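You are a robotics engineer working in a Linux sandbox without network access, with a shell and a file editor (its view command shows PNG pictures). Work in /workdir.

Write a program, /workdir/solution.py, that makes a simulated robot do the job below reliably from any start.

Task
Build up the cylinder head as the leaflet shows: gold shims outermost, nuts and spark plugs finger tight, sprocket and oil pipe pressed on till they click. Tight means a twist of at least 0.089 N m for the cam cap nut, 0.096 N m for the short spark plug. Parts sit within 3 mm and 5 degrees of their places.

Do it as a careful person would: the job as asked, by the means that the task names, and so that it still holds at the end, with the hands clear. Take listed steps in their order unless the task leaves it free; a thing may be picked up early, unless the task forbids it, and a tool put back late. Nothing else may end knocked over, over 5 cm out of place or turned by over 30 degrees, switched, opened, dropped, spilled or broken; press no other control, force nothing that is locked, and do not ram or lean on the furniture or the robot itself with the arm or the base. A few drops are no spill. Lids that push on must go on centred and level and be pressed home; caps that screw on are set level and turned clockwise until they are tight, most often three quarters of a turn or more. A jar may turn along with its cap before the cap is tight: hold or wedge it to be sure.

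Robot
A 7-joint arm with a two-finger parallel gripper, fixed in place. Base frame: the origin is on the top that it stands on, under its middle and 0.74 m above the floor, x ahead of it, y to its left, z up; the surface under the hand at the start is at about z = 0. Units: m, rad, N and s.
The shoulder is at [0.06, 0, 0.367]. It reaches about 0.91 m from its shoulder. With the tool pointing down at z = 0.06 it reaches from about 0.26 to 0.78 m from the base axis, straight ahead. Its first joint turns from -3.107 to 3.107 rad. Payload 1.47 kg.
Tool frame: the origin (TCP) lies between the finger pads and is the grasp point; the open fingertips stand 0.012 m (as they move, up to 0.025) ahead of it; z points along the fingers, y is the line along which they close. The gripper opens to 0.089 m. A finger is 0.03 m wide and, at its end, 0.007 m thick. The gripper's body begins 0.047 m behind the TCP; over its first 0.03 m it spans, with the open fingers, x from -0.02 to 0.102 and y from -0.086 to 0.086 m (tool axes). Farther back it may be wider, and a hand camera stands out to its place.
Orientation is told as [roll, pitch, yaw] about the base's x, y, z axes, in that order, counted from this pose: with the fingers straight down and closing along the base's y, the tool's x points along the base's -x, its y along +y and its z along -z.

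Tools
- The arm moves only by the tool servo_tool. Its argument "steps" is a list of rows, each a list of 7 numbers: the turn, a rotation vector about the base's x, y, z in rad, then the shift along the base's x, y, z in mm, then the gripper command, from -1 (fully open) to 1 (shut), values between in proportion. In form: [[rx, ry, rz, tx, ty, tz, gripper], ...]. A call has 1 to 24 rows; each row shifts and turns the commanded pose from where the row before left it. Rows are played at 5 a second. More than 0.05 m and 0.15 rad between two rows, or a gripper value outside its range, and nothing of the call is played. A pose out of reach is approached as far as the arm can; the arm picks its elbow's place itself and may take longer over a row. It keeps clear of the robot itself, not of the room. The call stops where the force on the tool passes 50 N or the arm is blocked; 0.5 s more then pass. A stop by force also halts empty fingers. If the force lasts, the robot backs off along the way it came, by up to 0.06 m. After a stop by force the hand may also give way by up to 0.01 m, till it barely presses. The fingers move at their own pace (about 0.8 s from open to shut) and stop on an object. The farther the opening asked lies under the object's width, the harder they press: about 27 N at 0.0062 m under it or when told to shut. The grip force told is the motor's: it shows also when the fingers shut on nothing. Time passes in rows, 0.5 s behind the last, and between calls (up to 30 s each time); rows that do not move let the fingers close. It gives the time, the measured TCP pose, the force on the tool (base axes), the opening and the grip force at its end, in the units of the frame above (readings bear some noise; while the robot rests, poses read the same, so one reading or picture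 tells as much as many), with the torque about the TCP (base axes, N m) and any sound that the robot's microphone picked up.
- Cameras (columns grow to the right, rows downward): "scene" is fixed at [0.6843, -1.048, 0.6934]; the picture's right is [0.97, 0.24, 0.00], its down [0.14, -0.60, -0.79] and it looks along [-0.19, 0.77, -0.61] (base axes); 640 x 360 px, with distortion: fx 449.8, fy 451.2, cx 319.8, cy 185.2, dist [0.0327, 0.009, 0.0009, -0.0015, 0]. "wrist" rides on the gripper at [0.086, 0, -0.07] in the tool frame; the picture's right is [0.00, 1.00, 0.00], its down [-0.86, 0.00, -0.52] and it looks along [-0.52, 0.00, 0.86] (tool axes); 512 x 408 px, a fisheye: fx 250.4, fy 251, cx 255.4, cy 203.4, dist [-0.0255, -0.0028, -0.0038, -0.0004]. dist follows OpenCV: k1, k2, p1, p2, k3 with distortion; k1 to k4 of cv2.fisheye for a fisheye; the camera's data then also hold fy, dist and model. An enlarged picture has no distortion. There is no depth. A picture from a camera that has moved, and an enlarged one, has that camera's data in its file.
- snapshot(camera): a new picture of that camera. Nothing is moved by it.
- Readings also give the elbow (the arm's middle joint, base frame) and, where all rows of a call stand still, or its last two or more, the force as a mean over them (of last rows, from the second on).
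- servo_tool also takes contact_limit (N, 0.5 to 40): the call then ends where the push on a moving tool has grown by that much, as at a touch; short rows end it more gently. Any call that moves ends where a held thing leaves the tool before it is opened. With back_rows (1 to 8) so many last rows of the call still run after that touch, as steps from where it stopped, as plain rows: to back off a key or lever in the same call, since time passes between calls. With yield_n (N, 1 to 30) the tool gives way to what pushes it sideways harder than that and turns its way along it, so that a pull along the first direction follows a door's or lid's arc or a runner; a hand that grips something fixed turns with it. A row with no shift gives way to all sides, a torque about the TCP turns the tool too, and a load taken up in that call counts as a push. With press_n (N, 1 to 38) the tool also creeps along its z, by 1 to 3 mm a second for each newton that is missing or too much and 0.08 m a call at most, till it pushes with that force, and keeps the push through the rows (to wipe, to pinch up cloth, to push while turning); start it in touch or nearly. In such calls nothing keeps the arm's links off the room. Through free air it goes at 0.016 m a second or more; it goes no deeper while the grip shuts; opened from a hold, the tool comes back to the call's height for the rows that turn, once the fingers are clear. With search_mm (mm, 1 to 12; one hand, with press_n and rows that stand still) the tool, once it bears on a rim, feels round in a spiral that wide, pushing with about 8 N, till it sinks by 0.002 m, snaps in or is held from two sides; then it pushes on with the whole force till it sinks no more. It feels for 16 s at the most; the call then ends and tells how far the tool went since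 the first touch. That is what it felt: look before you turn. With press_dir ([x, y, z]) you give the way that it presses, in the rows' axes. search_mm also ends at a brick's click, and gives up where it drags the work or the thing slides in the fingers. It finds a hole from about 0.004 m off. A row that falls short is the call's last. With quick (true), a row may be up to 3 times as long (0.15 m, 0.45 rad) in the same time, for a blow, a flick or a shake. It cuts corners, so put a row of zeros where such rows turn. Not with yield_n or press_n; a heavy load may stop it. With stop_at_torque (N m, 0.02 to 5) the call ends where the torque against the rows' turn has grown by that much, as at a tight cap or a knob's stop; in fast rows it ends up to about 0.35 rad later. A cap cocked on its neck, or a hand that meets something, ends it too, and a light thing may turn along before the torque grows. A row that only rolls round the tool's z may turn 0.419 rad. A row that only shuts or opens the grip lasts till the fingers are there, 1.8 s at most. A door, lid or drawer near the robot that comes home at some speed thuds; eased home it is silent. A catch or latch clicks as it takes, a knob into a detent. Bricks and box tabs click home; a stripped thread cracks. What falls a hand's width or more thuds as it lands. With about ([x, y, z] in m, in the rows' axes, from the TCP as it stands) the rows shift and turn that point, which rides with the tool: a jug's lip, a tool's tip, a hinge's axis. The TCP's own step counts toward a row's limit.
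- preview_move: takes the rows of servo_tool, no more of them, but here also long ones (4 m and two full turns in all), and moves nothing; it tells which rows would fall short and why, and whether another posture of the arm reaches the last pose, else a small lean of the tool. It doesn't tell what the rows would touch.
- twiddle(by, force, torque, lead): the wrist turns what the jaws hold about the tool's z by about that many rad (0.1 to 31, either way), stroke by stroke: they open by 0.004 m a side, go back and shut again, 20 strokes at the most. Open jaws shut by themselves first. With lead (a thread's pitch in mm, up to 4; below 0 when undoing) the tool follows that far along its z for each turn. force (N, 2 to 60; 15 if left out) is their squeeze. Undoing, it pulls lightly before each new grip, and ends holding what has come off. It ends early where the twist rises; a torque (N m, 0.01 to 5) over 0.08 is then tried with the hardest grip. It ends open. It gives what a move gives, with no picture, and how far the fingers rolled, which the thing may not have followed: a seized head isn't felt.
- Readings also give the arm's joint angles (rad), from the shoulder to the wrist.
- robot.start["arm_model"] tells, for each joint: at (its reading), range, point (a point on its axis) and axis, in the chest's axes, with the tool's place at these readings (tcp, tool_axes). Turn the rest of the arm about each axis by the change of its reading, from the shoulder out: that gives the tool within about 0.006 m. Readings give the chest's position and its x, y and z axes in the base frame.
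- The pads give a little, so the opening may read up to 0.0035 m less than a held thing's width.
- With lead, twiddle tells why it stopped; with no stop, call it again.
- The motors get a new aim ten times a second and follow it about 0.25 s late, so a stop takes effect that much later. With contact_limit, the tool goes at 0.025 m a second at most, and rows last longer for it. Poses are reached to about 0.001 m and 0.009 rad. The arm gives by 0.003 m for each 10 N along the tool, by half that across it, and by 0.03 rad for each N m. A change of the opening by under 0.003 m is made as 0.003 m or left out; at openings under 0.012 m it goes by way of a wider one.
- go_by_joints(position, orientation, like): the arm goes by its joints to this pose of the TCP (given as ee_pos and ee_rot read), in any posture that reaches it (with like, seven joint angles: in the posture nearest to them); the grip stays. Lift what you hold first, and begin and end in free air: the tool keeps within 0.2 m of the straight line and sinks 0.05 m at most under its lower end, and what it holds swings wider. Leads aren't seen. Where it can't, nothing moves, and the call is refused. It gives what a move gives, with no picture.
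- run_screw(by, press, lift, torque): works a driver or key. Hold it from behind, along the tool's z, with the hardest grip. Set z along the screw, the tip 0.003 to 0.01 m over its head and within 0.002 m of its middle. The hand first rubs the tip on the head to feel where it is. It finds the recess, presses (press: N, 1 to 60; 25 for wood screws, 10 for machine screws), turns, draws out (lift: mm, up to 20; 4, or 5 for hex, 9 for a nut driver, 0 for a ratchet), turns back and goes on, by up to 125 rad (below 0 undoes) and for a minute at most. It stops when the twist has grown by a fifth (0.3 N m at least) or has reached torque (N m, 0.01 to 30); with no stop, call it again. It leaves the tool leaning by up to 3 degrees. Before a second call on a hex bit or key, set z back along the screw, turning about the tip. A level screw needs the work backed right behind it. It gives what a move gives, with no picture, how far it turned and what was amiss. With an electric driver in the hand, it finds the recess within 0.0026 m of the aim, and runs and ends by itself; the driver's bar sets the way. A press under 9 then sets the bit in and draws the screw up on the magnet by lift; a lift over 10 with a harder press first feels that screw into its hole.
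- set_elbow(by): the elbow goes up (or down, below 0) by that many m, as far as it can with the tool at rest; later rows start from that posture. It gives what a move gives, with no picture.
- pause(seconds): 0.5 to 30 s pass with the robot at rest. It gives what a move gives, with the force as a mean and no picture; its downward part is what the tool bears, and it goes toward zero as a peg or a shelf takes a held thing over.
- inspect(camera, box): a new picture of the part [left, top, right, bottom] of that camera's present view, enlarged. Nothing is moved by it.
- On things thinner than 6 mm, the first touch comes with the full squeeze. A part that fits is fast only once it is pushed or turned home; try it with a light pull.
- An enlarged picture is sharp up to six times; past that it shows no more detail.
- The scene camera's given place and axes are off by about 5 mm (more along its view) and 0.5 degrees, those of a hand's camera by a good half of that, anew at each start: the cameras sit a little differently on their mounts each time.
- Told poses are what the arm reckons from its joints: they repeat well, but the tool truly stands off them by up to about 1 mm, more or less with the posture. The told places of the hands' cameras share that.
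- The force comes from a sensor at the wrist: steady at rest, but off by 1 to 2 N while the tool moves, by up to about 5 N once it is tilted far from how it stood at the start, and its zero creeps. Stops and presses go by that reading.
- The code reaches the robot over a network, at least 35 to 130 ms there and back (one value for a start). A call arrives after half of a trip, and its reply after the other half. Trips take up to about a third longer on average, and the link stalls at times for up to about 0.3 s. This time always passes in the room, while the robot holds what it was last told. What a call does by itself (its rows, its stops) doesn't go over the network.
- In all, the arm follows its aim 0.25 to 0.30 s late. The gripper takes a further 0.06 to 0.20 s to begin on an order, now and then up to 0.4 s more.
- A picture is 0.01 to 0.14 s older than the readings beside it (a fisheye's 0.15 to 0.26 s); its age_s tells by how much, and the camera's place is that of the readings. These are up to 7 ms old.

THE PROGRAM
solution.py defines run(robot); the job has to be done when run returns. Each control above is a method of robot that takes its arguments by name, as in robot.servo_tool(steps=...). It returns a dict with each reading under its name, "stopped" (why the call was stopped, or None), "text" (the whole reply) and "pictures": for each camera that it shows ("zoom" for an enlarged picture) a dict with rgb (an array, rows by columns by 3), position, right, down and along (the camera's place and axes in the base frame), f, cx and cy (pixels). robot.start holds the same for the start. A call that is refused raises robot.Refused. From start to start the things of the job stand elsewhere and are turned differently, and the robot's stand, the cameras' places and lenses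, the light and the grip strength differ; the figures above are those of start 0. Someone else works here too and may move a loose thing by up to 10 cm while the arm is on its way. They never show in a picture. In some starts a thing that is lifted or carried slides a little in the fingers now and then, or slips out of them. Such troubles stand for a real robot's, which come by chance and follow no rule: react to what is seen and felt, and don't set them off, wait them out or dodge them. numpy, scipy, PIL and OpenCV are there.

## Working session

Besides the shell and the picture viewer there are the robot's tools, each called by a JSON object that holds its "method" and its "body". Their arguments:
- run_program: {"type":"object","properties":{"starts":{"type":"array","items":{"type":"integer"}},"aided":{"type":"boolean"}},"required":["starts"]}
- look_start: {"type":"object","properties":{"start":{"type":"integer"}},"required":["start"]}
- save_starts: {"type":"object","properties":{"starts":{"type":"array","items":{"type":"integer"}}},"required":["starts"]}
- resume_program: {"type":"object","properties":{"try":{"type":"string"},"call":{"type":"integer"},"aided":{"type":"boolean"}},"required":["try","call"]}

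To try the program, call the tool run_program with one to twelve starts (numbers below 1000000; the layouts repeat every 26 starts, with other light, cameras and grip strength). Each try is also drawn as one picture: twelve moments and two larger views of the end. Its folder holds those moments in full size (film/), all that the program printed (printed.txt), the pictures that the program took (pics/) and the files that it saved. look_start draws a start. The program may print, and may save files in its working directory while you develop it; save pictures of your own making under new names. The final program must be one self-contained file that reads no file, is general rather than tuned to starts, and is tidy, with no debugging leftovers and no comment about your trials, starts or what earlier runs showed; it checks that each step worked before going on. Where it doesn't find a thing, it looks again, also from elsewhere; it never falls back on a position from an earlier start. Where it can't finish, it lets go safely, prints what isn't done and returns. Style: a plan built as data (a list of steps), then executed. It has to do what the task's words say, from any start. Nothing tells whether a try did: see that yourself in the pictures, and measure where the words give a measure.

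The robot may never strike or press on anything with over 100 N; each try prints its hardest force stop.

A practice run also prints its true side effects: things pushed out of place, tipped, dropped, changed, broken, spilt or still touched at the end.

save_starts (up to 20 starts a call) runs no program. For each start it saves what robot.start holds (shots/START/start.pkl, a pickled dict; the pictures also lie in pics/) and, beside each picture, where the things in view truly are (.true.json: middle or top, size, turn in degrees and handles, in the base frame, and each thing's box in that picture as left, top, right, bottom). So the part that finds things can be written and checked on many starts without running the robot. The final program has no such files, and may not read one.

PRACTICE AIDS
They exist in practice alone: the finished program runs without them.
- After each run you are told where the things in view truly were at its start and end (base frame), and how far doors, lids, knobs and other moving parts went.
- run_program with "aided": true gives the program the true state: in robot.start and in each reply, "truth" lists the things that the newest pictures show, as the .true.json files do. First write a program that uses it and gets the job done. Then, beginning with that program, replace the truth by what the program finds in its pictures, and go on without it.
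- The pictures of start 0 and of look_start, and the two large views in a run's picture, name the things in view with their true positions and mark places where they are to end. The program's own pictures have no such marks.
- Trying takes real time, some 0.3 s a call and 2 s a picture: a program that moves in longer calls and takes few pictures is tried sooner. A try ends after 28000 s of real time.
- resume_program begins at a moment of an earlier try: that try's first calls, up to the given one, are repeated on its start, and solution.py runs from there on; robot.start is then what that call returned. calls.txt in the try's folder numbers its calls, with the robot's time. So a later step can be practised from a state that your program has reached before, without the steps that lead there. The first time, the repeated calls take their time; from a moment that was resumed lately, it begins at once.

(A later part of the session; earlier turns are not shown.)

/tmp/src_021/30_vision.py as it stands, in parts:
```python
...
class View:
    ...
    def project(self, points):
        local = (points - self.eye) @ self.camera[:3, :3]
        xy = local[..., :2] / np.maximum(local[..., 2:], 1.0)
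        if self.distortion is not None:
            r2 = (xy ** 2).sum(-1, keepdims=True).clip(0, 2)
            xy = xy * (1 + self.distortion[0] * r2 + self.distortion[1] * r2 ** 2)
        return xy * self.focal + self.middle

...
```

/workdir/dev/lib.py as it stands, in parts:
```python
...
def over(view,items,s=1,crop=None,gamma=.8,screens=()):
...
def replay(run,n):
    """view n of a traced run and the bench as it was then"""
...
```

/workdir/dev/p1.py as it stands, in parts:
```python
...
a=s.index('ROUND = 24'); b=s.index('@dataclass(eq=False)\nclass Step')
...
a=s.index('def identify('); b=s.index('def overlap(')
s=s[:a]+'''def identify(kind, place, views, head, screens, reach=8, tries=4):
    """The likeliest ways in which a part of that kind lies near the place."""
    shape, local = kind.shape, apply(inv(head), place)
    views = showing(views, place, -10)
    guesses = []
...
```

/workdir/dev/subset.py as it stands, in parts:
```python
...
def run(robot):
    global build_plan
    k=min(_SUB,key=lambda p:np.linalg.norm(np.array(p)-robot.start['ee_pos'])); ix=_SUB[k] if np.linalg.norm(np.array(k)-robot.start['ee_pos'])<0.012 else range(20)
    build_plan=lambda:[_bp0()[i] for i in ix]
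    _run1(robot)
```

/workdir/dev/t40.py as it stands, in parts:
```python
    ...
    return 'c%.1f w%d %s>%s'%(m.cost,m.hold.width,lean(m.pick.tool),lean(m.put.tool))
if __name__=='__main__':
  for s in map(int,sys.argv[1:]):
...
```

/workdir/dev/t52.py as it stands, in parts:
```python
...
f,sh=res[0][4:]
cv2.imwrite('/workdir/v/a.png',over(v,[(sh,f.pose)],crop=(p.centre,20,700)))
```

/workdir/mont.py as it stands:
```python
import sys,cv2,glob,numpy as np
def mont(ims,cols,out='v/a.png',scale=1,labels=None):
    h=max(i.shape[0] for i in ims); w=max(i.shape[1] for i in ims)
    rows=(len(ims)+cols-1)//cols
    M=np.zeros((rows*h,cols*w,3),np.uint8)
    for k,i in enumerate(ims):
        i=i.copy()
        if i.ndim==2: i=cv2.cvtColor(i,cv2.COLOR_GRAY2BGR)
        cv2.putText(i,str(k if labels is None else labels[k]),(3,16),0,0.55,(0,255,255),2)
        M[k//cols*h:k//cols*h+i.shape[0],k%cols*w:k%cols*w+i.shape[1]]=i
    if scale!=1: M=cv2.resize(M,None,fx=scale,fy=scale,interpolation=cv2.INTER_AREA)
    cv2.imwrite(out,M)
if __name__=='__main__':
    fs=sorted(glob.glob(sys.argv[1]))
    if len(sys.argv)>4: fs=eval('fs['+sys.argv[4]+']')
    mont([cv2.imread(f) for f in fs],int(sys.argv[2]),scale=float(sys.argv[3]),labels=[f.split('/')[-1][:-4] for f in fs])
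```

{"method": "run_program", "body": {"starts": [18,4,9,12], "aided": true}}

```text
start 18: the program ran to its end; ended at 761 s after 210 calls; force stops 0; side effects: none; picture: runs/022_start18/film.png
truly, at the start (base frame, m): bucket tappet middle [0.478, -0.674, 0.027], turned 21.0 degrees; gold valve shim middle [0.385, -0.675, 0.025], turned 90.0 degrees; bucket tappet middle [0.273, -0.6, 0.027], turned 68.0 degrees; blue valve shim middle [0.385, -0.628, 0.025], turned 90.0 degrees; bucket tappet middle [0.3, -0.514, 0.027], turned -180.0 degrees; blue valve shim middle [0.385, -0.534, 0.025], turned 90.0 degrees; bucket tappet middle [0.501, -0.366, 0.012], turned -167.0 degrees; gold valve shim middle [0.385, -0.581, 0.025], turned 90.0 degrees; twin camshaft middle [0.227, -0.351, 0.075], turned -90.0 degrees; cam bearing cap middle [0.165, -0.685, 0.019], turned -76.0 degrees; cam bearing cap middle [0.207, -0.512, 0.025], turned 169.0 degrees; thrust spacer middle [0.355, -0.145, 0.035], turned -180.0 degrees; cam cap nut middle [0.279, -0.688, 0.022], turned -150.0 degrees; cam cap nut middle [0.356, -0.745, 0.007], turned -116.0 degrees; cam cap nut middle [0.212, -0.615, 0.022], turned 156.0 degrees; cam cap nut middle [0.501, -0.467, 0.007], turned -136.0 degrees
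truly, at the end (base frame, m): bucket tappet middle [0.478, -0.674, 0.027], turned 21.0 degrees; gold valve shim middle [0.385, -0.675, 0.025], turned 90.0 degrees; bucket tappet middle [0.273, -0.6, 0.027], turned 68.0 degrees; blue valve shim middle [0.385, -0.628, 0.025], turned 90.0 degrees; bucket tappet middle [0.3, -0.514, 0.027], turned -180.0 degrees; blue valve shim middle [0.385, -0.534, 0.025], turned 90.0 degrees; bucket tappet middle [0.501, -0.366, 0.012], turned -167.0 degrees; gold valve shim middle [0.385, -0.581, 0.025], turned 90.0 degrees; twin camshaft middle [0.227, -0.351, 0.075], turned -102.0 degrees; cam bearing cap middle [0.164, -0.685, 0.018], turned -76.0 degrees; cam bearing cap middle [0.357, -0.42, 0.113], turned -90.0 degrees; thrust spacer middle [0.355, -0.145, 0.035], turned 0.0 degrees; cam cap nut middle [0.279, -0.688, 0.022], turned -150.0 degrees; cam cap nut middle [0.381, -0.419, 0.126], turned -88.0 degrees; cam cap nut middle [0.212, -0.615, 0.022], turned 156.0 degrees; cam cap nut middle [0.501, -0.467, 0.007], turned -136.0 degrees
Stopped: too many tries came to nothing.
Not done: nut at (-50, -23); nut at (-50, 23)

start 4: the program ran to its end; ended at 713 s after 340 calls; force stops 0; side effects: none; picture: runs/022_start4/film.png
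truly, at the start (base frame, m): bucket tappet middle [0.651, 0.262, 0.012], turned 166.0 degrees; gold valve shim middle [0.535, 0.025, 0.025], turned 90.0 degrees; bucket tappet middle [0.352, 0.223, 0.027], turned -157.0 degrees; blue valve shim middle [0.535, 0.072, 0.025], turned 90.0 degrees; bucket tappet middle [0.417, 0.361, 0.027], turned -21.0 degrees; blue valve shim middle [0.535, 0.166, 0.025], turned 90.0 degrees; bucket tappet middle [0.413, 0.248, 0.027], turned -91.0 degrees; gold valve shim middle [0.535, 0.119, 0.025], turned 90.0 degrees; twin camshaft middle [0.377, 0.349, 0.075], turned -124.0 degrees; cam bearing cap middle [0.33, 0.004, 0.02], turned -123.0 degrees; cam bearing cap middle [0.395, 0.157, 0.025], turned -4.0 degrees; thrust spacer middle [0.505, 0.555, 0.035], turned -180.0 degrees; cam cap nut middle [0.504, 0.067, 0.022], turned 168.0 degrees; cam cap nut middle [0.475, 0.072, 0.022], turned 90.0 degrees; cam cap nut middle [0.354, 0.142, 0.022], turned 24.0 degrees; cam cap nut middle [0.351, 0.11, 0.022], turned -85.0 degrees
truly, at the end (base frame, m): bucket tappet middle [0.651, 0.262, 0.012], turned 166.0 degrees; gold valve shim middle [0.535, 0.025, 0.025], turned 90.0 degrees; bucket tappet middle [0.352, 0.223, 0.027], turned -157.0 degrees; blue valve shim middle [0.535, 0.072, 0.025], turned 90.0 degrees; bucket tappet middle [0.417, 0.361, 0.027], turned -21.0 degrees; blue valve shim middle [0.535, 0.166, 0.025], turned 90.0 degrees; bucket tappet middle [0.413, 0.248, 0.027], turned -91.0 degrees; gold valve shim middle [0.535, 0.119, 0.025], turned 90.0 degrees; twin camshaft middle [0.508, 0.348, 0.103], turned 0.0 degrees; cam bearing cap middle [0.507, 0.38, 0.113], turned -90.0 degrees; cam bearing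 cap middle [0.507, 0.28, 0.113], turned 90.0 degrees; thrust spacer middle [0.508, 0.438, 0.102], turned -1.0 degrees; cam cap nut middle [0.504, 0.067, 0.022], turned 168.0 degrees; cam cap nut middle [0.475, 0.072, 0.022], turned 90.0 degrees; cam cap nut middle [0.354, 0.142, 0.022], turned 24.0 degrees; cam cap nut middle [0.351, 0.11, 0.022], turned -85.0 degrees
The cylinder head is built up.

start 9: the program ran to its end; ended at 740 s after 394 calls; force stops 0; side effects: none; picture: runs/022_start9/film.png
truly, at the start (base frame, m): bucket tappet middle [0.522, -0.008, 0.027], turned -104.0 degrees; gold valve shim middle [0.435, 0.025, 0.025], turned 90.0 degrees; bucket tappet middle [0.238, 0.228, 0.027], turned -92.0 degrees; blue valve shim middle [0.435, 0.072, 0.025], turned 90.0 degrees; bucket tappet middle [0.552, 0.205, 0.012], turned -158.0 degrees; blue valve shim middle [0.435, 0.166, 0.025], turned 90.0 degrees; bucket tappet middle [0.348, 0.2, 0.027], turned -173.0 degrees; gold valve shim middle [0.435, 0.119, 0.025], turned 90.0 degrees; twin camshaft middle [0.277, 0.349, 0.075], turned -85.0 degrees; cam bearing cap middle [0.269, 0.09, 0.025], turned -89.0 degrees; cam bearing cap middle [0.566, 0.083, 0.009], turned -170.0 degrees; thrust spacer middle [0.405, 0.555, 0.035], turned -180.0 degrees; cam cap nut middle [0.338, 0.016, 0.022], turned 146.0 degrees; cam cap nut middle [0.381, -0.029, 0.007], turned -112.0 degrees; cam cap nut middle [0.519, 0.139, 0.022], turned 95.0 degrees; cam cap nut middle [0.482, 0.149, 0.022], turned -120.0 degrees
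truly, at the end (base frame, m): bucket tappet middle [0.522, -0.008, 0.027], turned -105.0 degrees; gold valve shim middle [0.435, 0.025, 0.025], turned 90.0 degrees; bucket tappet middle [0.238, 0.228, 0.027], turned -92.0 degrees; blue valve shim middle [0.435, 0.072, 0.025], turned 90.0 degrees; bucket tappet middle [0.552, 0.205, 0.012], turned -158.0 degrees; blue valve shim middle [0.435, 0.166, 0.025], turned 90.0 degrees; bucket tappet middle [0.348, 0.2, 0.027], turned -173.0 degrees; gold valve shim middle [0.435, 0.119, 0.025], turned 90.0 degrees; twin camshaft middle [0.408, 0.348, 0.103], turned 0.0 degrees; cam bearing cap middle [0.407, 0.28, 0.113], turned -90.0 degrees; cam bearing cap middle [0.408, 0.38, 0.113], turned -90.0 degrees; thrust spacer middle [0.408, 0.439, 0.102], turned -1.0 degrees; cam cap nut middle [0.381, -0.029, 0.007], turned -112.0 degrees; cam cap nut middle [0.519, 0.139, 0.022], turned 95.0 degrees; cam cap nut middle [0.482, 0.149, 0.022], turned -120.0 degrees; cam sprocket middle [0.408, 0.451, 0.103], turned 0.0 degrees
Stopped: no plug was found.
Not done: plug at (50, -64)

start 12: the program ran to its end; ended at 656 s after 280 calls; force stops 0; side effects: none; picture: runs/022_start12/film.png
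truly, at the start (base frame, m): bucket tappet middle [0.513, -0.306, 0.027], turned -94.0 degrees; gold valve shim middle [0.361, -0.325, 0.025], turned 45.0 degrees; bucket tappet middle [0.412, -0.336, 0.027], turned 136.0 degrees; blue valve shim middle [0.394, -0.292, 0.025], turned 45.0 degrees; bucket tappet middle [0.372, -0.407, 0.012], turned 157.0 degrees; blue valve shim middle [0.46, -0.226, 0.025], turned 45.0 degrees; bucket tappet middle [0.392, -0.135, 0.027], turned 7.0 degrees; gold valve shim middle [0.427, -0.259, 0.025], turned 45.0 degrees; twin camshaft middle [0.478, 0.015, 0.075], turned -45.0 degrees; cam bearing cap middle [0.36, -0.187, 0.025], turned -92.0 degrees; cam bearing cap middle [0.431, 0.001, 0.025], turned -127.0 degrees; thrust spacer middle [0.714, 0.07, 0.035], turned 135.0 degrees; cam cap nut middle [0.297, -0.287, 0.022], turned 99.0 degrees; cam cap nut middle [0.266, -0.272, 0.022], turned 81.0 degrees; cam cap nut middle [0.23, -0.23, 0.022], turned -43.0 degrees; cam cap nut middle [0.373, -0.042, 0.022], turned -40.0 degrees
truly, at the end (base frame, m): bucket tappet middle [0.513, -0.306, 0.027], turned -94.0 degrees; gold valve shim middle [0.361, -0.325, 0.025], turned 45.0 degrees; bucket tappet middle [0.412, -0.336, 0.027], turned 136.0 degrees; blue valve shim middle [0.394, -0.292, 0.025], turned 45.0 degrees; bucket tappet middle [0.372, -0.407, 0.012], turned 157.0 degrees; blue valve shim middle [0.46, -0.226, 0.025], turned 45.0 degrees; bucket tappet middle [0.392, -0.135, 0.027], turned 7.0 degrees; gold valve shim middle [0.427, -0.259, 0.025], turned 45.0 degrees; twin camshaft middle [0.57, -0.078, 0.103], turned -45.0 degrees; cam bearing cap middle [0.593, -0.055, 0.113], turned 45.0 degrees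; cam bearing cap middle [0.521, -0.126, 0.113], turned -135.0 degrees; thrust spacer middle [0.634, -0.014, 0.102], turned -46.0 degrees; cam cap nut middle [0.297, -0.287, 0.022], turned 99.0 degrees; cam cap nut middle [0.266, -0.272, 0.022], turned 81.0 degrees; cam cap nut middle [0.23, -0.23, 0.022], turned -43.0 degrees; cam cap nut middle [0.373, -0.042, 0.022], turned -40.0 degrees
The cylinder head is built up.
```

```bash
cd /workdir; cut -c1-200 runs/022_start18/log.txt | head -90
```

```text
/workdir/runs/022_start18
  16.8 head (359.1,-369.8,0.0) 90.0 0.87/0.87/0.89/0.84
  34.5   straighten -0.47 -0.06 -0.79 2.31 -0.07 0.62 0.05 > -1.15 -0.04 -0.12 2.31 -0.00 0.62 0.00 2.5s
  39.7   verify 0.05 0.00 -0.02 0.27 0.35 0.39 0.28 dropped 0
  39.7 stock cap(-142,150,24 z1.0) cap(-315,192,18 z1.0) nut(-375,2,6 z1.0) nut(-318,78,21 z1.0) tapp(-302,-122,27 z1.0) plug(170,-109,25 z0.0) tapp(-230,84,26 z1.0) nut(-96,-142,6 z1.0) tapp(-143,57,
  75.6 examine cap True (-141.6,151.4,24.5)z1.00 moved (-0.7,0.4,0.1) ev 211 210 71 43 64 64 es 216/0.88 216/0.88 120/0.66 -45/0.30 -19/0.36 25/0.45  TRUE-est(-0.6,0.7,0.5) t0
  75.6 PLAN cap at (-50, 0) (-141.6,151.4,24.5)z1.00 seat c0.2 w18 0/0 o28 > 0/0 o28 at (-50.0,0.0,132.7) 1s
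  83.1   track True 0.93 len278 moved (-0.7,1.2,0.1)  TRUE-est(0.1,-0.4,0.4) t0
  87.4   grip w18.0 0.88 dhand(-0.5,0.1,-0.1) (0.1,-0.1,-0.2)  TRUE-est(-0.5,0.0,0.4) t0
  92.6   seat 0.96/0.96 slid (0.3,-0.0,-0.3) dhand(0.0,-0.0,-0.0) (0.0,-0.0,-0.0) head 0.91 (-0.3,0.2,0.0) off (-0.4,-1.4,38.2)  TRUE-est(0.4,0.3,0.3) t0
  93.9   seat 0.93/0.93 slid (0.3,0.0,-0.3) dhand(0.0,0.0,0.0) (0.0,0.0,0.0) head 0.91 (-0.0,0.3,0.1) off (0.6,-0.1,26.9)  TRUE-est(0.2,-0.0,0.5) t0
  99.6   push True gap -0.0 aside 1.1 F (0.4,0.2,0.8)
 101.7   gauge views 1 best 0.97 head 0.94 gap 0.3 aside 0.6  TRUE-est(-0.6,1.1,0.2) t0
 110.0 examine nut True (-375.0,2.5,6.4)z1.00 moved (-0.3,0.3,-0.1) ev 79 78 32 35 24 78 es 96/0.93 96/0.93 22/0.51 16/0.48 -0/0.40  TRUE-est(-0.2,0.7,0.6) t180
 110.0 PLAN nut at (-50, -23) (-375.0,2.5,6.4)z1.00 DOWN c2.1 w13 30/0 o23 > 20/0 o23 at (-89.1,215.2,32.9) 1s
 115.6   track True 0.98 len126 moved (0.7,0.5,0.0)  TRUE-est(-0.9,0.2,0.5) t180
 120.1   grip w12.8 0.95 dhand(0.5,0.1,0.3) (-0.1,0.0,-0.0)  TRUE-est(-0.3,0.0,0.5) t180
 127.7    said ['stopped in row 7: TOUCH'] at (-86.9,215.7,31.7) F (0.6,0.2,0.4) w12.8
 128.7    said ['stopped in row 1: TOUCH'] at (-87.0,215.7,31.7) F (0.9,0.2,0.3) w12.8
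 130.8   set down 0.96/0.95/0.96/0.69/0.95/0.97
 136.9 examine nut True (-88.4,215.2,6.4)z1.00 moved (-0.0,1.1,-0.1) ev 51 50 11 18 24 62 es 108/0.95 106/0.95 -1/0.40 9/0.45 13/0.47 
 136.9 PLAN nut at (-50, -23) (-88.4,215.2,6.4)z1.00 seat c0.1 w13 0/0 o23 > 0/0 o23 at (-50.0,-23.0,157.7) 0s
 140.0   track True 0.99 len126 moved (0.0,-0.2,0.0) 
 144.3   grip w12.8 0.91 dhand(-0.0,0.1,-0.0) (-0.0,0.0,0.0)  TRUE-est(0.3,-0.1,0.5) t180
 148.3   seat 0.75/0.75 slid (0.5,-0.0,-0.4) dhand(0.0,-0.0,0.0) (-0.0,-0.0,-0.0) head 0.83 (-0.2,0.4,0.2) off (-0.2,-1.4,21.9)  TRUE-est(0.3,-0.1,0.4) t180
 149.5   seat 0.75/0.77 slid (-0.6,-0.0,0.6) dhand(0.0,-0.0,0.0) (-0.0,-0.0,-0.0) head 0.86 (-0.2,0.1,0.2) off (-0.2,0.6,11.1)  TRUE-est(0.3,0.3,0.3) t180
 152.1   push True gap 4.8 aside 0.3 F (-0.1,0.2,-0.1)
 212.3    said ['fingers rolled: 18.85', 'strokes: 7'] at (-50.2,-21.7,153.1) F (-0.1,0.1,-0.2) w21.2
 280.1    said ['fingers rolled: 17.942', 'strokes: 7'] at (-50.5,-21.3,153.9) F (0.3,0.2,-0.1) w21.2
 281.2   gauge views 1 best 0.98 head 0.89 gap -1.1 aside 0.1  TRUE-est(-0.2,2.0,1.6) t180
 281.2 PLAN nut at (-50, -23) (-50.0,-22.9,124.4)z1.00 seat c1.1 w13 0/0 o21 > 0/0 o23 at (-50.0,-23.0,157.7) 0s
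 284.2   straighten -0.19 0.50 -0.81 1.97 0.48 0.87 2.06 > -0.88 0.36 -0.04 1.99 0.04 0.79 2.37 3.0s
 288.1   track True 1.00 len108 moved (1.0,1.3,0.0)  TRUE-est(-1.2,0.7,1.6) t180
 292.3   grip w12.8 0.93 dhand(-0.4,0.1,-0.0) (0.0,-0.1,-0.0)  TRUE-est(-1.5,-0.9,1.5) t180
 293.7    said ['stopped in row 2: TOUCH'] at (-49.3,-21.5,148.3) F (0.1,0.2,0.3) w12.8
 293.7   push True gap -1.0 aside 2.0 F (0.1,0.2,0.3)
 321.2    said ['fingers rolled: 6.737', 'strokes: 4'] at (-50.4,-21.9,148.0) F (0.0,0.2,-0.2) w21.2
 322.2   gauge views 1 best 0.76 head 0.80 gap -0.9 aside 0.4  TRUE-est(-0.3,0.7,1.4) t180
 322.2 PLAN nut at (-50, -23) (-50.0,-22.6,124.6)z1.00 seat c0.9 w13 0/0 o21 > 0/0 o23 at (-50.0,-23.0,157.7) 0s
 323.8   track True 0.86 len108 moved (0.4,0.7,0.0)  TRUE-est(-0.7,0.0,1.4) t180
 328.0   grip w12.8 0.91 dhand(-0.8,0.1,-0.0) (0.0,-0.1,-0.0)  TRUE-est(-1.4,0.4,1.4) t179
 329.1    said ['stopped in row 2: TOUCH'] at (-49.8,-21.6,148.5) F (0.2,0.1,0.4) w12.8
 329.1   push True gap -1.1 aside 1.9 F (0.2,0.1,0.4)
 356.4    said ['fingers rolled: 6.632', 'strokes: 4'] at (-50.3,-22.3,148.3) F (0.1,0.1,-0.2) w21.2
 357.4   gauge views 1 best 0.90 head 0.80 gap -0.7 aside 0.1  TRUE-est(-0.2,1.0,1.2) t180
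 357.4 PLAN nut at (-50, -23) (-50.0,-22.9,124.8)z1.00 seat c1.1 w13 0/0 o21 > 0/0 o23 at (-50.0,-23.0,157.7) 0s
 360.4   track True 0.98 len108 moved (-0.1,1.0,0.0)  TRUE-est(-0.2,-0.1,1.2) t180
 364.6   grip w13.2 0.90 dhand(-0.5,0.2,-0.0) (0.0,-0.1,0.0)  TRUE-est(-0.6,-0.4,1.2) t180
 366.0    said ['stopped in row 2: TOUCH'] at (-50.6,-22.4,148.4) F (0.0,0.2,0.5) w12.8
 366.0   push True gap -0.7 aside 1.4 F (0.0,0.2,0.5)
 394.4    said ['fingers rolled: 8.639', 'strokes: 4'] at (-50.5,-22.1,147.9) F (0.0,0.2,0.0) w21.2
 395.3   gauge views 1 best 0.88 head 0.88 gap 0.2 aside 0.2  TRUE-est(-0.0,1.1,0.3) t180
 395.3 PLAN nut at (-50, -23) (-50.2,-23.0,125.7)z1.00 seat c0.9 w13 0/0 o21 > 0/0 o23 at (-50.0,-23.0,157.7) 0s
 398.4   straighten -0.24 0.49 -0.74 1.96 0.44 0.86 2.03 > -0.88 0.38 -0.05 1.97 0.03 0.80 2.31 3.1s
 402.2   track True 0.98 len126 moved (-0.1,0.4,0.0)  TRUE-est(0.1,0.6,0.3) t180
 406.4   grip w12.8 0.92 dhand(-0.0,0.1,-0.0) (-0.0,-0.1,0.0)  TRUE-est(0.0,-0.2,0.3) t179
 407.5   push True gap 0.2 aside 0.4 F (0.5,1.2,2.5)
 456.0    said ['fingers rolled: 12.898', 'strokes: 6'] at (-50.3,-21.9,148.6) F (-0.2,0.3,-0.2) w21.2
 456.9   gauge views 1 best 0.96 head 0.80 gap -0.3 aside 0.2  TRUE-est(-0.2,0.9,0.8) t180
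 456.9 PLAN nut at (-50, -23) (-50.0,-22.8,125.2)z1.00 seat c1.1 w13 0/0 o21 > 0/0 o23 at (-50.0,-23.0,157.7) 0s
 460.1   track True 0.96 len111 moved (-0.3,0.8,0.0)  TRUE-est(0.0,0.1,0.8) t180
 464.3   grip w13.2 0.83 dhand(-0.7,0.1,-0.0) (0.0,-0.1,-0.0)  TRUE-est(-0.3,-0.6,0.8) t180
 465.7    said ['stopped in row 2: TOUCH'] at (-50.3,-21.9,148.1) F (-0.2,0.1,0.3) w13.2
 465.7   push True gap -0.3 aside 1.5 F (-0.2,0.1,0.3)
 504.6    said ['fingers rolled: 10.612', 'strokes: 5'] at (-50.0,-21.2,147.9) F (-0.2,0.1,-0.1) w21.2
 505.6   gauge views 1 best 0.66 head 0.82 gap 0.1 aside 0.5  TRUE-est(0.7,0.6,0.4) t180
 505.6 PLAN nut at (-50, -23) (-49.9,-22.5,125.6)z1.00 seat c0.9 w13 0/0 o21 > 0/0 o23 at (-50.0,-23.0,157.7) 0s
 508.9   track True 0.86 len119 moved (-0.1,0.7,0.0)  TRUE-est(0.8,-0.1,0.4) t180
 513.6   grip w12.8 0.82 dhand(0.0,0.2,-0.0) (0.0,-0.0,-0.0)  TRUE-est(0.2,0.4,0.4) t180
 515.2    said ['stopped in row 2: TOUCH'] at (-50.2,-21.2,148.3) F (0.1,0.1,0.3) w12.8
 515.2   push True gap 0.1 aside 1.6 F (0.1,0.1,0.3)
 554.7    said ['fingers rolled: 12.601', 'strokes: 5'] at (-49.5,-21.5,148.7) F (-0.1,0.2,-0.2) w21.2
 555.7   gauge views 1 best 0.92 head 0.84 gap -0.9 aside 0.4  TRUE-est(0.4,1.3,1.4) t180
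 555.7 PLAN nut at (-50, -23) (-49.7,-23.2,124.6)z1.00 seat c1.1 w13 0/0 o21 > 0/0 o23 at (-50.0,-23.0,157.7) 0s
 558.9   straighten -0.09 0.57 -0.92 1.96 0.58 0.90 2.43 > -0.87 0.37 -0.05 1.98 0.03 0.80 2.80 3.2s
 564.4   track True 0.93 len108 moved (0.3,1.4,0.0)  TRUE-est(0.1,-0.1,1.4) t180
 568.6   grip w13.2 0.85 dhand(-1.3,0.0,-0.0) (-0.0,-0.1,-0.0)  TRUE-est(-0.6,-1.1,1.4) t179
 569.8    said ['stopped in row 2: TOUCH'] at (-49.3,-22.1,147.8) F (-1.3,0.5,0.3) w13.2
 569.8   push True gap -0.8 aside 2.5 F (-1.3,0.5,0.3)
 598.0    said ['fingers rolled: 7.732', 'strokes: 4'] at (-49.1,-21.8,147.6) F (0.1,-0.0,-0.3) w21.2
 599.0   gauge views 1 best 0.81 head 0.78 gap 0.4 aside 0.7  TRUE-est(0.5,0.5,0.1) t180
 599.0 PLAN nut at (-50, -23) (-49.7,-22.4,125.9)z1.00 seat c0.7 w13 0/0 o23 > 0/0 o23 at (-50.0,-23.0,157.7) 0s
 604.2   track True 0.96 len126 moved (-0.1,0.4,0.0)  TRUE-est(0.6,0.1,0.1) t180
 608.5   grip w13.2 0.90 dhand(-0.6,0.2,-0.0) (-0.0,0.0,0.0)  TRUE-est(0.3,-0.8,0.1) t180
 609.9    said ['stopped in row 2: TOUCH'] at (-50.7,-22.4,148.6) F (-0.2,0.2,0.2) w13.2
 609.9   push True gap -0.1 aside 1.7 F (-0.2,0.2,0.2)
 648.8    said ['fingers rolled: 11.502', 'strokes: 5'] at (-49.4,-22.9,149.6) F (0.0,0.1,-0.2) w21.2
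 649.8   gauge views 1 best 0.98 head 0.89 gap 0.4 aside 0.4  TRUE-est(0.3,1.0,0.1) t180
 649.8 PLAN nut at (-50, -23) (-49.6,-23.0,125.9)z1.00 seat c0.9 w13 0/0 o21 > 0/0 o23 at (-50.0,-23.0,157.7) 0s
 652.7   straighten -0.28 0.47 -0.69 1.96 0.37 0.84 1.81 > -0.87 0.37 -0.04 1.97 0.00 0.81 2.06 2.9s
```

```bash
cd /workdir; ls runs/022_start18/ov | sed -n 14,40p | tr '\n' ' '; ls runs/021_start13/ov | sed -n 110,160p | tr '\n' ' '; cat > dev/t55.py <<'E'
from lib import *
def crops(run,ns):
    out=[]
    for n in ns:
        v,b=replay(run,n)
        ts=[t for t in v.truth if 'nut' in t['name']]
        t=min(ts,key=lambda t:np.linalg.norm(v.project(np.array(t['centre'])*1000)-v.size/2))
        im=over(v,[],crop=(np.array(t['centre'])*1000,13,390),gamma=.7); cv2.putText(im,'%s %d t%d'%(run[-7:],n,t['tilt']),(4,16),0,.55,(0,255,255),1); out.append(im)
    return np.hstack(out)
if __name__=='__main__':
    rows=[crops(a.split(':')[0],map(int,a.split(':')[1].split(','))) for a in sys.argv[1:]]
    cv2.imwrite('/workdir/v/a.png',np.vstack(rows))
E
```

```text
017_examine.jpg 018_examine.jpg 019_track.jpg 020_grip.jpg 021_seat.jpg 022_seat.jpg 023_gauge.jpg 024_examine.jpg 025_examine.jpg 026_track.jpg 027_grip.jpg 028_down.jpg 029_examine.jpg 030_examine.jpg 031_track.jpg 032_grip.jpg 033_seat.jpg 034_seat.jpg 035_gauge.jpg 036_track.jpg 037_grip.jpg 038_gauge.jpg 039_track.jpg 040_grip.jpg 041_gauge.jpg 042_track.jpg 043_grip.jpg 113_examine.jpg 114_examine.jpg 115_track.jpg 116_grip.jpg 117_seat.jpg 118_seat.jpg 119_gauge.jpg 120_examine.jpg 121_examine.jpg 122_track.jpg 123_grip.jpg 124_down.jpg 125_examine.jpg 126_examine.jpg 127_track.jpg 128_grip.jpg 129_stock.jpg 130_stock.jpg 131_examine.jpg 132_examine.jpg 133_track.jpg 134_grip.jpg 135_seat.jpg 136_seat.jpg 137_gauge.jpg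 138_examine.jpg 139_examine.jpg 140_track.jpg 141_grip.jpg 142_seat.jpg 143_seat.jpg 144_gauge.jpg 145_examine.jpg 146_examine.jpg 147_track.jpg 148_grip.jpg 149_seat.jpg 150_seat.jpg 151_gauge.jpg 152_track.jpg 153_grip.jpg 154_seat.jpg 155_seat.jpg 156_gauge.jpg 157_track.jpg 158_stock.jpg 159_stock.jpg 160_stock.jpg 161_stock.jpg 162_stock.jpg 163_stock.jpg 
```

```bash
cd /workdir/dev; python3 t55.py 021_start13:125,126,127,128 021_start13:131,132,133,134 022_start18:24,25,26,35
```

```text
(no output)
```

View /workdir/v/a.png

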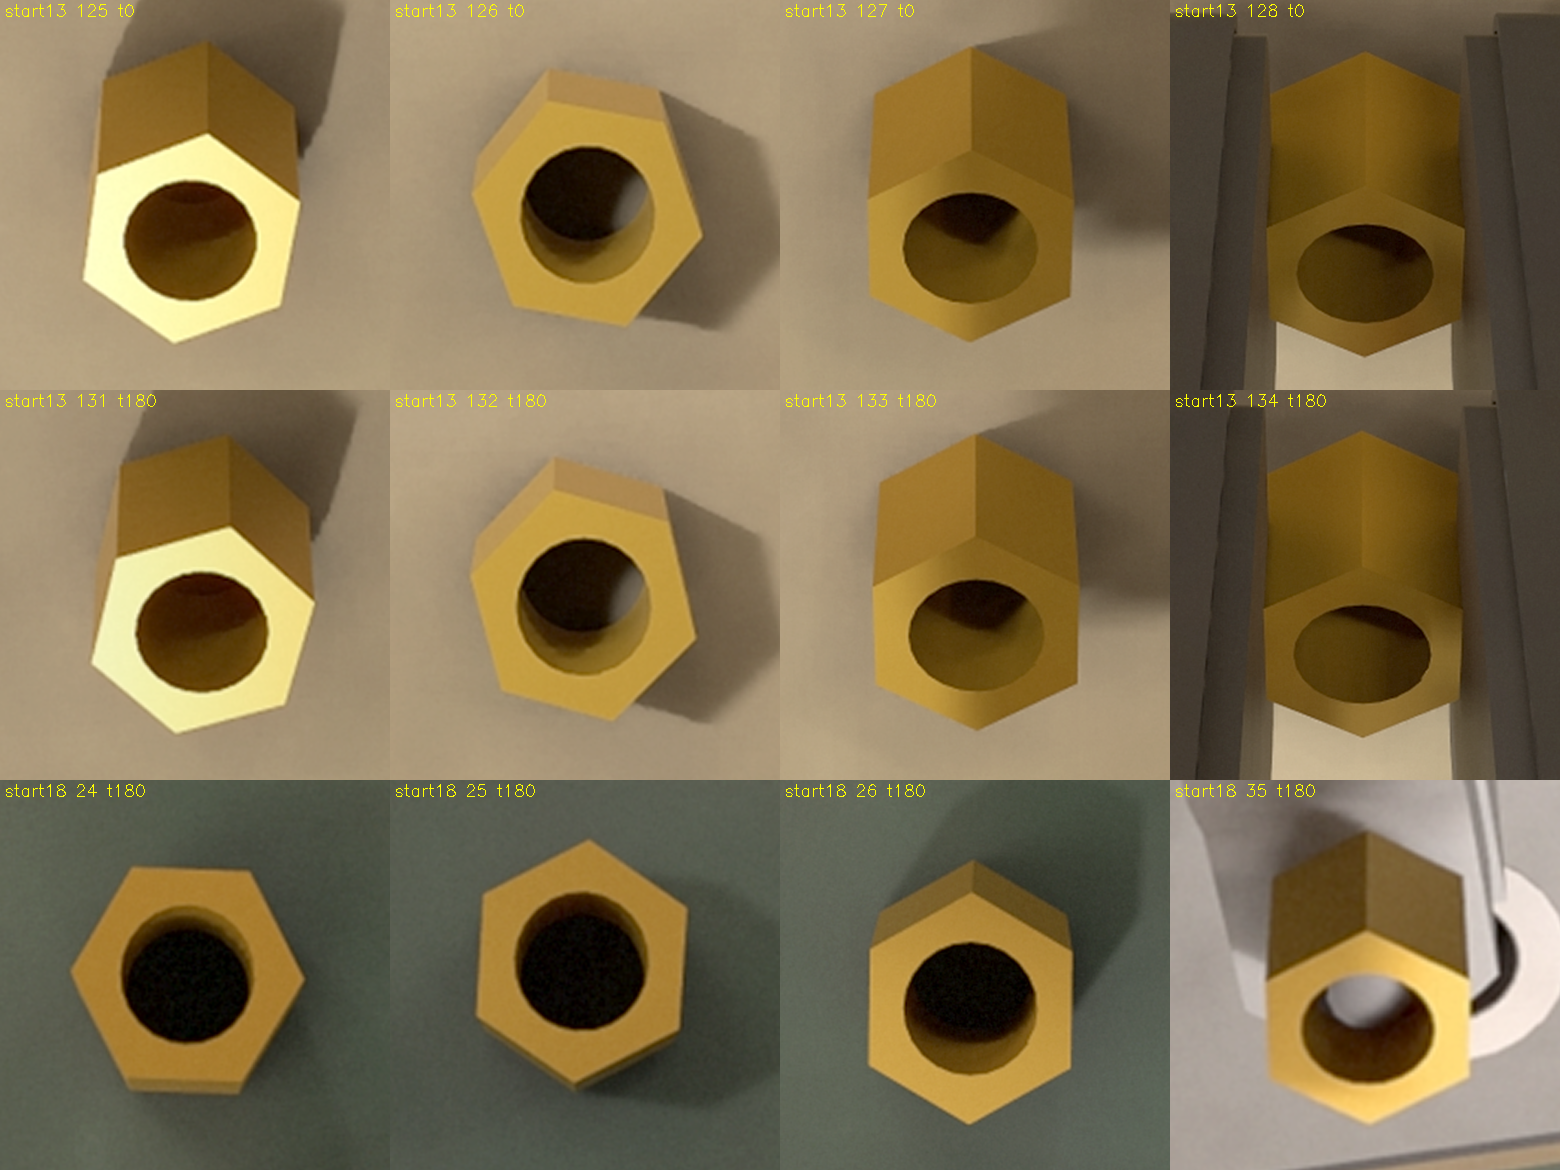

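```bash
cd /workdir; cut -c1-190 runs/022_start4/log.txt | awk '/PLAN spacer/{p=1} p' | head -130
```

```text
 159.9 PLAN spacer at (109, 0) (225.2,3.6,35.0)z0.00 seat c1.2 w28 0/0 o38 > 0/0 o36 at (120.7,-0.0,124.0) 4s
 167.7   track True 0.84 len130 moved (-0.3,-0.8,0.0)  TRUE-est(-0.0,-0.3,-0.0) t90
 172.0   grip w28.1 0.85 dhand(-0.2,0.2,0.0) (0.0,0.0,-0.0)  TRUE-est(0.2,-0.8,0.0) t90
 178.8   seat 0.73/0.77 slid (-0.3,-0.0,0.5) dhand(0.0,-0.0,0.0) (0.0,-0.0,-0.0) head 0.89 (0.4,0.2,-0.0) off (43.2,1.5,-0.2)  TRUE-est(-0.7,-0.2,0.2) t90
 180.0   seat 0.79/0.80 slid (-0.4,-0.0,0.5) dhand(-0.0,0.0,0.0) (0.0,-0.0,0.0) head 0.91 (-0.3,-0.8,0.0) off (34.0,1.1,0.1)  TRUE-est(0.2,-0.7,-0.1) t90
 181.2   seat 0.72/0.73 slid (-0.2,-0.0,0.3) dhand(0.0,0.0,0.0) (0.0,-0.0,-0.0) head 0.91 (0.4,0.4,-0.0) off (33.0,-1.2,-0.0)  TRUE-est(-0.5,-0.6,0.1) t90
 182.4   seat 0.75/0.74 slid (-0.3,-0.0,0.3) dhand(-0.0,-0.0,-0.0) (-0.0,-0.0,-0.0) head 0.92 (0.6,0.1,0.0) off (32.6,-0.1,-0.2)  TRUE-est(-0.2,-0.5,0.2) t90
 188.6   push True gap -0.8 aside 0.3 F (0.8,0.6,0.2)
 191.1   gauge views 1 best 0.92 head 0.86 gap -1.1 aside 0.1  TRUE-est(1.0,-0.4,-1.0) t90
 191.1 PLAN sprocket at (122, 0) (290.2,3.6,48.0)z0.00 seat c0.5 w55 20/0 o65 > 20/0 o65 at (118.8,0.0,117.2) 0s
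 200.6   track True 0.95 len151 moved (-0.2,-0.0,-0.0) 
 205.5   grip w54.8 0.98 dhand(0.0,0.1,0.0) (-0.0,-0.1,0.0) 
 210.8   seat 0.91/0.92 slid (-0.2,-0.0,0.3) dhand(0.0,-0.0,0.0) (0.0,-0.0,-0.0) head 0.77 (0.2,0.3,-0.1) off (32.9,-0.6,0.6) 
 212.1   seat 0.93/0.93 slid (-0.5,-0.0,0.6) dhand(0.0,-0.0,0.0) (0.0,0.0,-0.0) head 0.59 (-0.9,-0.9,-0.1) off (22.6,1.1,-0.6) 
 213.3   seat 0.91/0.91 slid (-0.2,-0.0,0.2) dhand(-0.0,-0.0,-0.0) (0.0,0.0,-0.0) head 0.55 (0.2,0.6,-0.0) off (21.3,-1.3,-0.3) 
 214.5   seat 0.94/0.93 slid (-0.2,-0.0,0.3) dhand(0.0,-0.0,0.0) (0.0,-0.0,-0.0) head 0.60 (-0.1,0.7,-0.1) off (21.4,0.2,0.2) 
 218.1    said ['heard: snap'] at (115.5,0.5,117.1) F (3.7,-1.7,-1.6) w54.8
 219.1   push True gap -1.0 aside 0.7 F (2.8,-0.4,-0.3)
 219.1   click True gap -1.0
 221.3   gauge views 1 best 0.93 head 0.76 gap -1.0 aside 0.0 
 221.3 PLAN oil pipe at (0, 35) (250.0,99.0,47.1)z1.00 seat c0.2 w12 0/0 o22 > 0/0 o22 at (-6.0,35.0,135.5) 1s
 226.7   track True 0.76 len242 moved (-1.1,-0.5,0.0) 
 231.1   grip w12.7 0.71 dhand(0.2,0.2,-0.0) (-0.3,0.2,0.1) 
 235.6   seat 0.67/0.72 slid (1.5,0.0,-2.1) dhand(0.0,-0.0,-0.0) (-0.0,0.0,0.0) head 0.71 (-0.4,0.4,-0.2) off (-0.6,-0.7,22.5) 
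 236.9   seat 0.68/0.67 slid (0.4,-0.0,-0.5) dhand(0.0,-0.0,-0.0) (-0.0,0.0,-0.0) head 0.78 (0.1,0.1,-0.2) off (0.1,0.7,11.7) 
 240.9    said ['stopped in row 10: TOUCH'] at (-7.4,34.5,134.1) F (-0.4,0.4,1.0) w12.7
 240.9   push True gap 1.8 aside 1.0 F (-0.4,0.4,1.0)
 242.6    said ['stopped in row 5: TOUCH'] at (-7.3,33.9,134.0) F (-0.4,0.5,2.0) w12.7
 250.2    said ['heard: snap'] at (-7.1,34.2,129.4) F (-5.3,6.8,19.4) w12.7
 253.4   click True gap -3.0
 255.6   gauge views 1 best 0.77 head 0.86 gap 2.0 aside 0.1 
 263.1 examine plug True (164.0,93.4,25.0)z-0.02 moved (-0.1,-0.1,1.1) ev 121 127 129 132 66 33 es 139/0.71 127/0.68 137/0.70 141/0.71 43/0.50 -5/0.39 
 263.1 PLAN plug at (-50, -64) (164.0,93.4,25.0)z-0.02 DOWN c1.2 w12 -1/0 o22 > 0/0 o22 at (-425.6,104.1,30.0) 6s
 272.8   track True 0.71 len333 moved (-0.4,1.0,-0.0) 
 277.2   grip w12.0 0.78 dhand(0.1,0.2,0.0) (0.0,0.2,0.1) 
 287.9   set down 0.72/0.69/0.68/0.37/0.61/0.57
 298.9 examine plug True (259.5,-115.7,23.2)z-0.01 moved (-0.6,-0.1,-2.2) ev 108 28 111 110 43 120 es 152/0.75 21/0.45 152/0.76 151/0.75 95/0.62 161/0.77 
 298.9 PLAN plug at (-50, -64) (259.5,-115.7,23.2)z-0.01 DOWN c5.3 w13 27/0 o48 > 17/0 o53 at (-426.3,-22.7,36.8) 4s
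 308.0   track True 0.76 len327 moved (-0.5,-0.1,0.0) 
 312.6   grip w20.8 0.15 dhand(0.0,0.0,0.0) (0.0,0.0,0.0) 
 322.9    said ['stopped in row 7: TOUCH'] at (-425.7,-25.3,38.3) F (0.3,0.3,0.7) w18.7
 324.0    said ['stopped in row 2: TOUCH'] at (-425.4,-23.4,38.1) F (0.8,-0.2,0.9) w18.7
 325.0    said ['stopped in row 1: TOUCH'] at (-426.0,-24.6,38.6) F (0.0,0.1,0.6) w18.7
 326.2    said ['stopped in row 2: TOUCH'] at (-426.1,-24.2,38.5) F (0.1,0.4,1.0) w18.7
 329.2   set down 0.18/0.18/0.18/0.13/0.19/0.19
 334.8 examine plug False (-417.0,-49.0,10.4)z-0.00 moved (0.0,0.0,0.0) ev -160 -59 -63 -65 -68 -54 es -133/0.10 -76/0.23 -72/0.24 -89/0.21 -97/0.18 -75/0.23 
 342.3   verify 0.30 0.27 1.06 0.88 0.45 dropped 0
 342.3 stock nut(-262,4,21 z1.0) nut(-188,154,21 z1.0) nut(-257,33,21 z1.0) tapp(30,90,26 z1.0) tapp(-67,-142,12 z1.0) plug(-421,115,10 z-0.0) nut(-220,156,21 z1.0) tapp(-82,94,26 z1.0) tapp
 352.3 examine plug True (-434.5,-48.1,10.4)z-0.02 moved (-0.3,-0.3,-2.1) ev 131 170 137 169 100 149 es 65/0.54 123/0.67 74/0.56 127/0.68 42/0.49 122/0.67 
 352.3 PLAN plug at (-50, -64) (-434.5,-48.1,10.4)z-0.02 seat c2.0 w10 -30/0 o20 > 59/0 o20 at (-71.2,-64.0,120.3) 0s
 357.7   track True 0.63 len312 moved (-0.7,-0.8,-0.1) 
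 362.0   grip w10.8 0.81 dhand(-0.3,0.5,0.2) (0.1,0.2,0.1) 
 368.6   seat 0.71/0.77 slid (1.7,0.0,1.1) dhand(-0.0,-0.0,0.0) (-0.0,0.0,-0.0) head 0.88 (-0.6,0.9,-0.3) off (0.6,-0.7,24.9) 
 369.9   seat 0.67/0.71 slid (1.7,0.1,1.1) dhand(-0.0,-0.0,-0.0) (-0.0,0.0,-0.0) head 0.89 (-0.4,0.8,-0.3) off (0.0,0.2,15.7) 
 372.7    said ['stopped in row 4: TOUCH'] at (-69.6,-63.7,117.8) F (0.2,-1.1,1.3) w10.8
 372.7   push True gap 6.5 aside 0.8 F (0.2,-1.1,1.3)
 374.7   gauge views 1 best 0.68 head 0.90 gap 5.9 aside 0.1 
 374.7 PLAN plug at (-50, -64) (-50.0,-64.1,90.1)z1.00 seat c0.3 w12 0/0 o22 > 0/0 o22 at (-50.0,-64.0,117.0) 3s
 384.4   track True 0.63 len296 moved (-0.3,0.8,-0.0) 
 388.8   grip w11.5 0.67 dhand(-0.3,0.2,0.0) (0.2,-0.3,0.0) 
 390.0    said ['stopped in row 1: TOUCH'] at (-50.3,-63.1,113.2) F (-1.0,-0.5,0.4) w11.5
 390.0   push True gap 5.9 aside 0.9 F (-1.0,-0.5,0.4)
 451.2    said ['fingers rolled: 19.024', 'strokes: 7'] at (-48.6,-64.3,108.4) F (0.1,0.1,0.2) w18.4
 494.4    said ['fingers rolled: 5.742', 'strokes: 5', 'stopped: the twist at the wrist rose to the torque asked for'] at (-50.5,-63.3,108.1) F (0.1,-0.0,0.0) w18.4
 495.4   gauge views 1 best 0.69 head 0.80 gap 1.5 aside 0.1 
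 501.8   straighten 0.25 0.06 -0.61 2.51 0.28 0.79 0.50 > -0.12 0.05 -0.23 2.51 0.25 0.79 0.52 2.4s
 505.0 examine plug True (-421.7,115.4,9.5)z-0.01 moved (-0.0,0.1,-0.9) ev 169 162 175 171 78 93 es 128/0.68 125/0.68 131/0.69 134/0.70 15/0.43 18/0.44 
 505.0 PLAN plug at (50, -64) (-421.7,115.4,9.5)z-0.01 DOWN c1.2 w12 0/0 o22 > 0/0 o22 at (-425.6,59.1,30.0) 7s
 516.4   track True 0.67 len333 moved (0.3,0.5,-0.0) 
 520.8   grip w12.0 0.64 dhand(-0.1,0.4,0.0) (-0.0,0.2,0.5) 
 528.5   set down 0.61/0.62/0.54/0.37/0.58/0.52
 533.8 examine plug True (-423.7,69.8,10.7)z-0.00 moved (2.1,-0.4,0.3) ev 164 158 155 163 80 100 es 126/0.68 124/0.67 118/0.66 121/0.67 11/0.42 20/0.45 
 533.8 PLAN plug at (50, -64) (-423.7,69.8,10.7)z-0.00 DOWN c1.2 w12 0/0 o22 > 0/0 o22 at (-425.6,104.1,30.0) 7s
 543.9   track True 0.61 len335 moved (-0.0,0.1,-0.0) 
 548.2   grip w12.0 0.67 dhand(-0.1,0.4,0.0) (-0.0,0.3,0.4) 
 554.1    said ['stopped in row 7: TOUCH'] at (-426.4,103.6,28.1) F (-0.1,-0.4,0.4) w12.0
 555.2    said ['stopped in row 1: TOUCH'] at (-425.8,104.3,28.1) F (0.1,-0.2,0.7) w12.0
 557.2   set down 0.68/0.71/0.60/0.34/0.63/0.44
 562.8 examine plug True (-423.4,116.6,10.4)z-0.00 moved (0.5,-0.5,-0.0) ev 166 167 125 157 83 100 es 125/0.68 125/0.68 55/0.52 125/0.68 27/0.46 27/0.46 
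 562.8 PLAN plug at (50, -64) (-423.4,116.6,10.4)z-0.00 seat c5.0 w10 -30/0 o20 > 59/0 o14 at (29.5,-69.5,120.3) 1s
 569.7   track True 0.72 len315 moved (0.2,0.3,-0.0) 
 574.0   grip w10.8 0.79 dhand(-0.5,0.6,0.2) (0.0,-0.0,0.1) 
 582.0   seat 0.78/0.80 slid (0.1,-0.0,-0.3) dhand(-0.0,-0.0,-0.1) (-0.0,0.0,-0.0) head 0.79 (-0.9,0.9,-0.2) off (-0.0,-1.4,26.4) 
 583.3   seat 0.74/0.76 slid (0.0,-0.0,-0.2) dhand(-0.0,-0.0,-0.0) (-0.0,-0.0,-0.0) head 0.89 (-0.9,0.2,-0.2) off (-0.0,0.9,15.0) 
 584.6   seat 0.70/0.70 slid (-2.4,-0.0,2.1) dhand(-0.0,-0.0,-0.0) (0.0,-0.0,0.0) head 0.89 (-0.4,0.2,-0.2) off (-0.9,-0.4,14.8) 
 585.8   seat 0.77/0.75 slid (0.1,0.0,-0.2) dhand(-0.0,-0.0,-0.0) (0.0,-0.0,0.0) head 0.89 (-0.7,0.0,-0.2) off (0.3,0.0,14.6) 
 588.8    said ['stopped in row 5: TOUCH'] at (30.0,-69.2,117.2) F (-0.1,-0.6,1.2) w10.8
 588.8   push True gap 5.4 aside 0.7 F (-0.1,-0.6,1.2)
 590.8   gauge views 1 best 0.64 head 0.90 gap 6.2 aside 0.1 
 590.8 PLAN plug at (50, -64) (50.1,-64.0,90.5)z1.00 seat c0.3 w12 0/0 o22 > 0/0 o22 at (50.0,-64.0,117.0) 3s
 600.0   track True 0.62 len299 moved (0.2,0.9,-0.0) 
 604.6   grip w12.0 0.67 dhand(-0.1,0.0,0.0) (-0.1,-0.1,-0.1) 
 605.7    said ['stopped in row 1: TOUCH'] at (49.9,-63.8,113.3) F (-2.3,-0.9,0.3) w12.0
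 605.7   push True gap 6.2 aside 0.8 F (-2.3,-0.9,0.3)
 667.3    said ['fingers rolled: 19.024', 'strokes: 7'] at (49.5,-64.1,108.6) F (0.2,-0.0,0.2) w18.4
 710.6    said ['fingers rolled: 5.568', 'strokes: 5', 'stopped: the twist at the wrist rose to the torque asked for'] at (49.9,-64.4,106.9) F (0.3,-0.1,0.2) w18.4
 711.7   gauge views 1 best 0.67 head 0.89 gap 1.0 aside 0.1 
 713.3 PRINT The cylinder head is built up.
 713.3 END real 1210s
```

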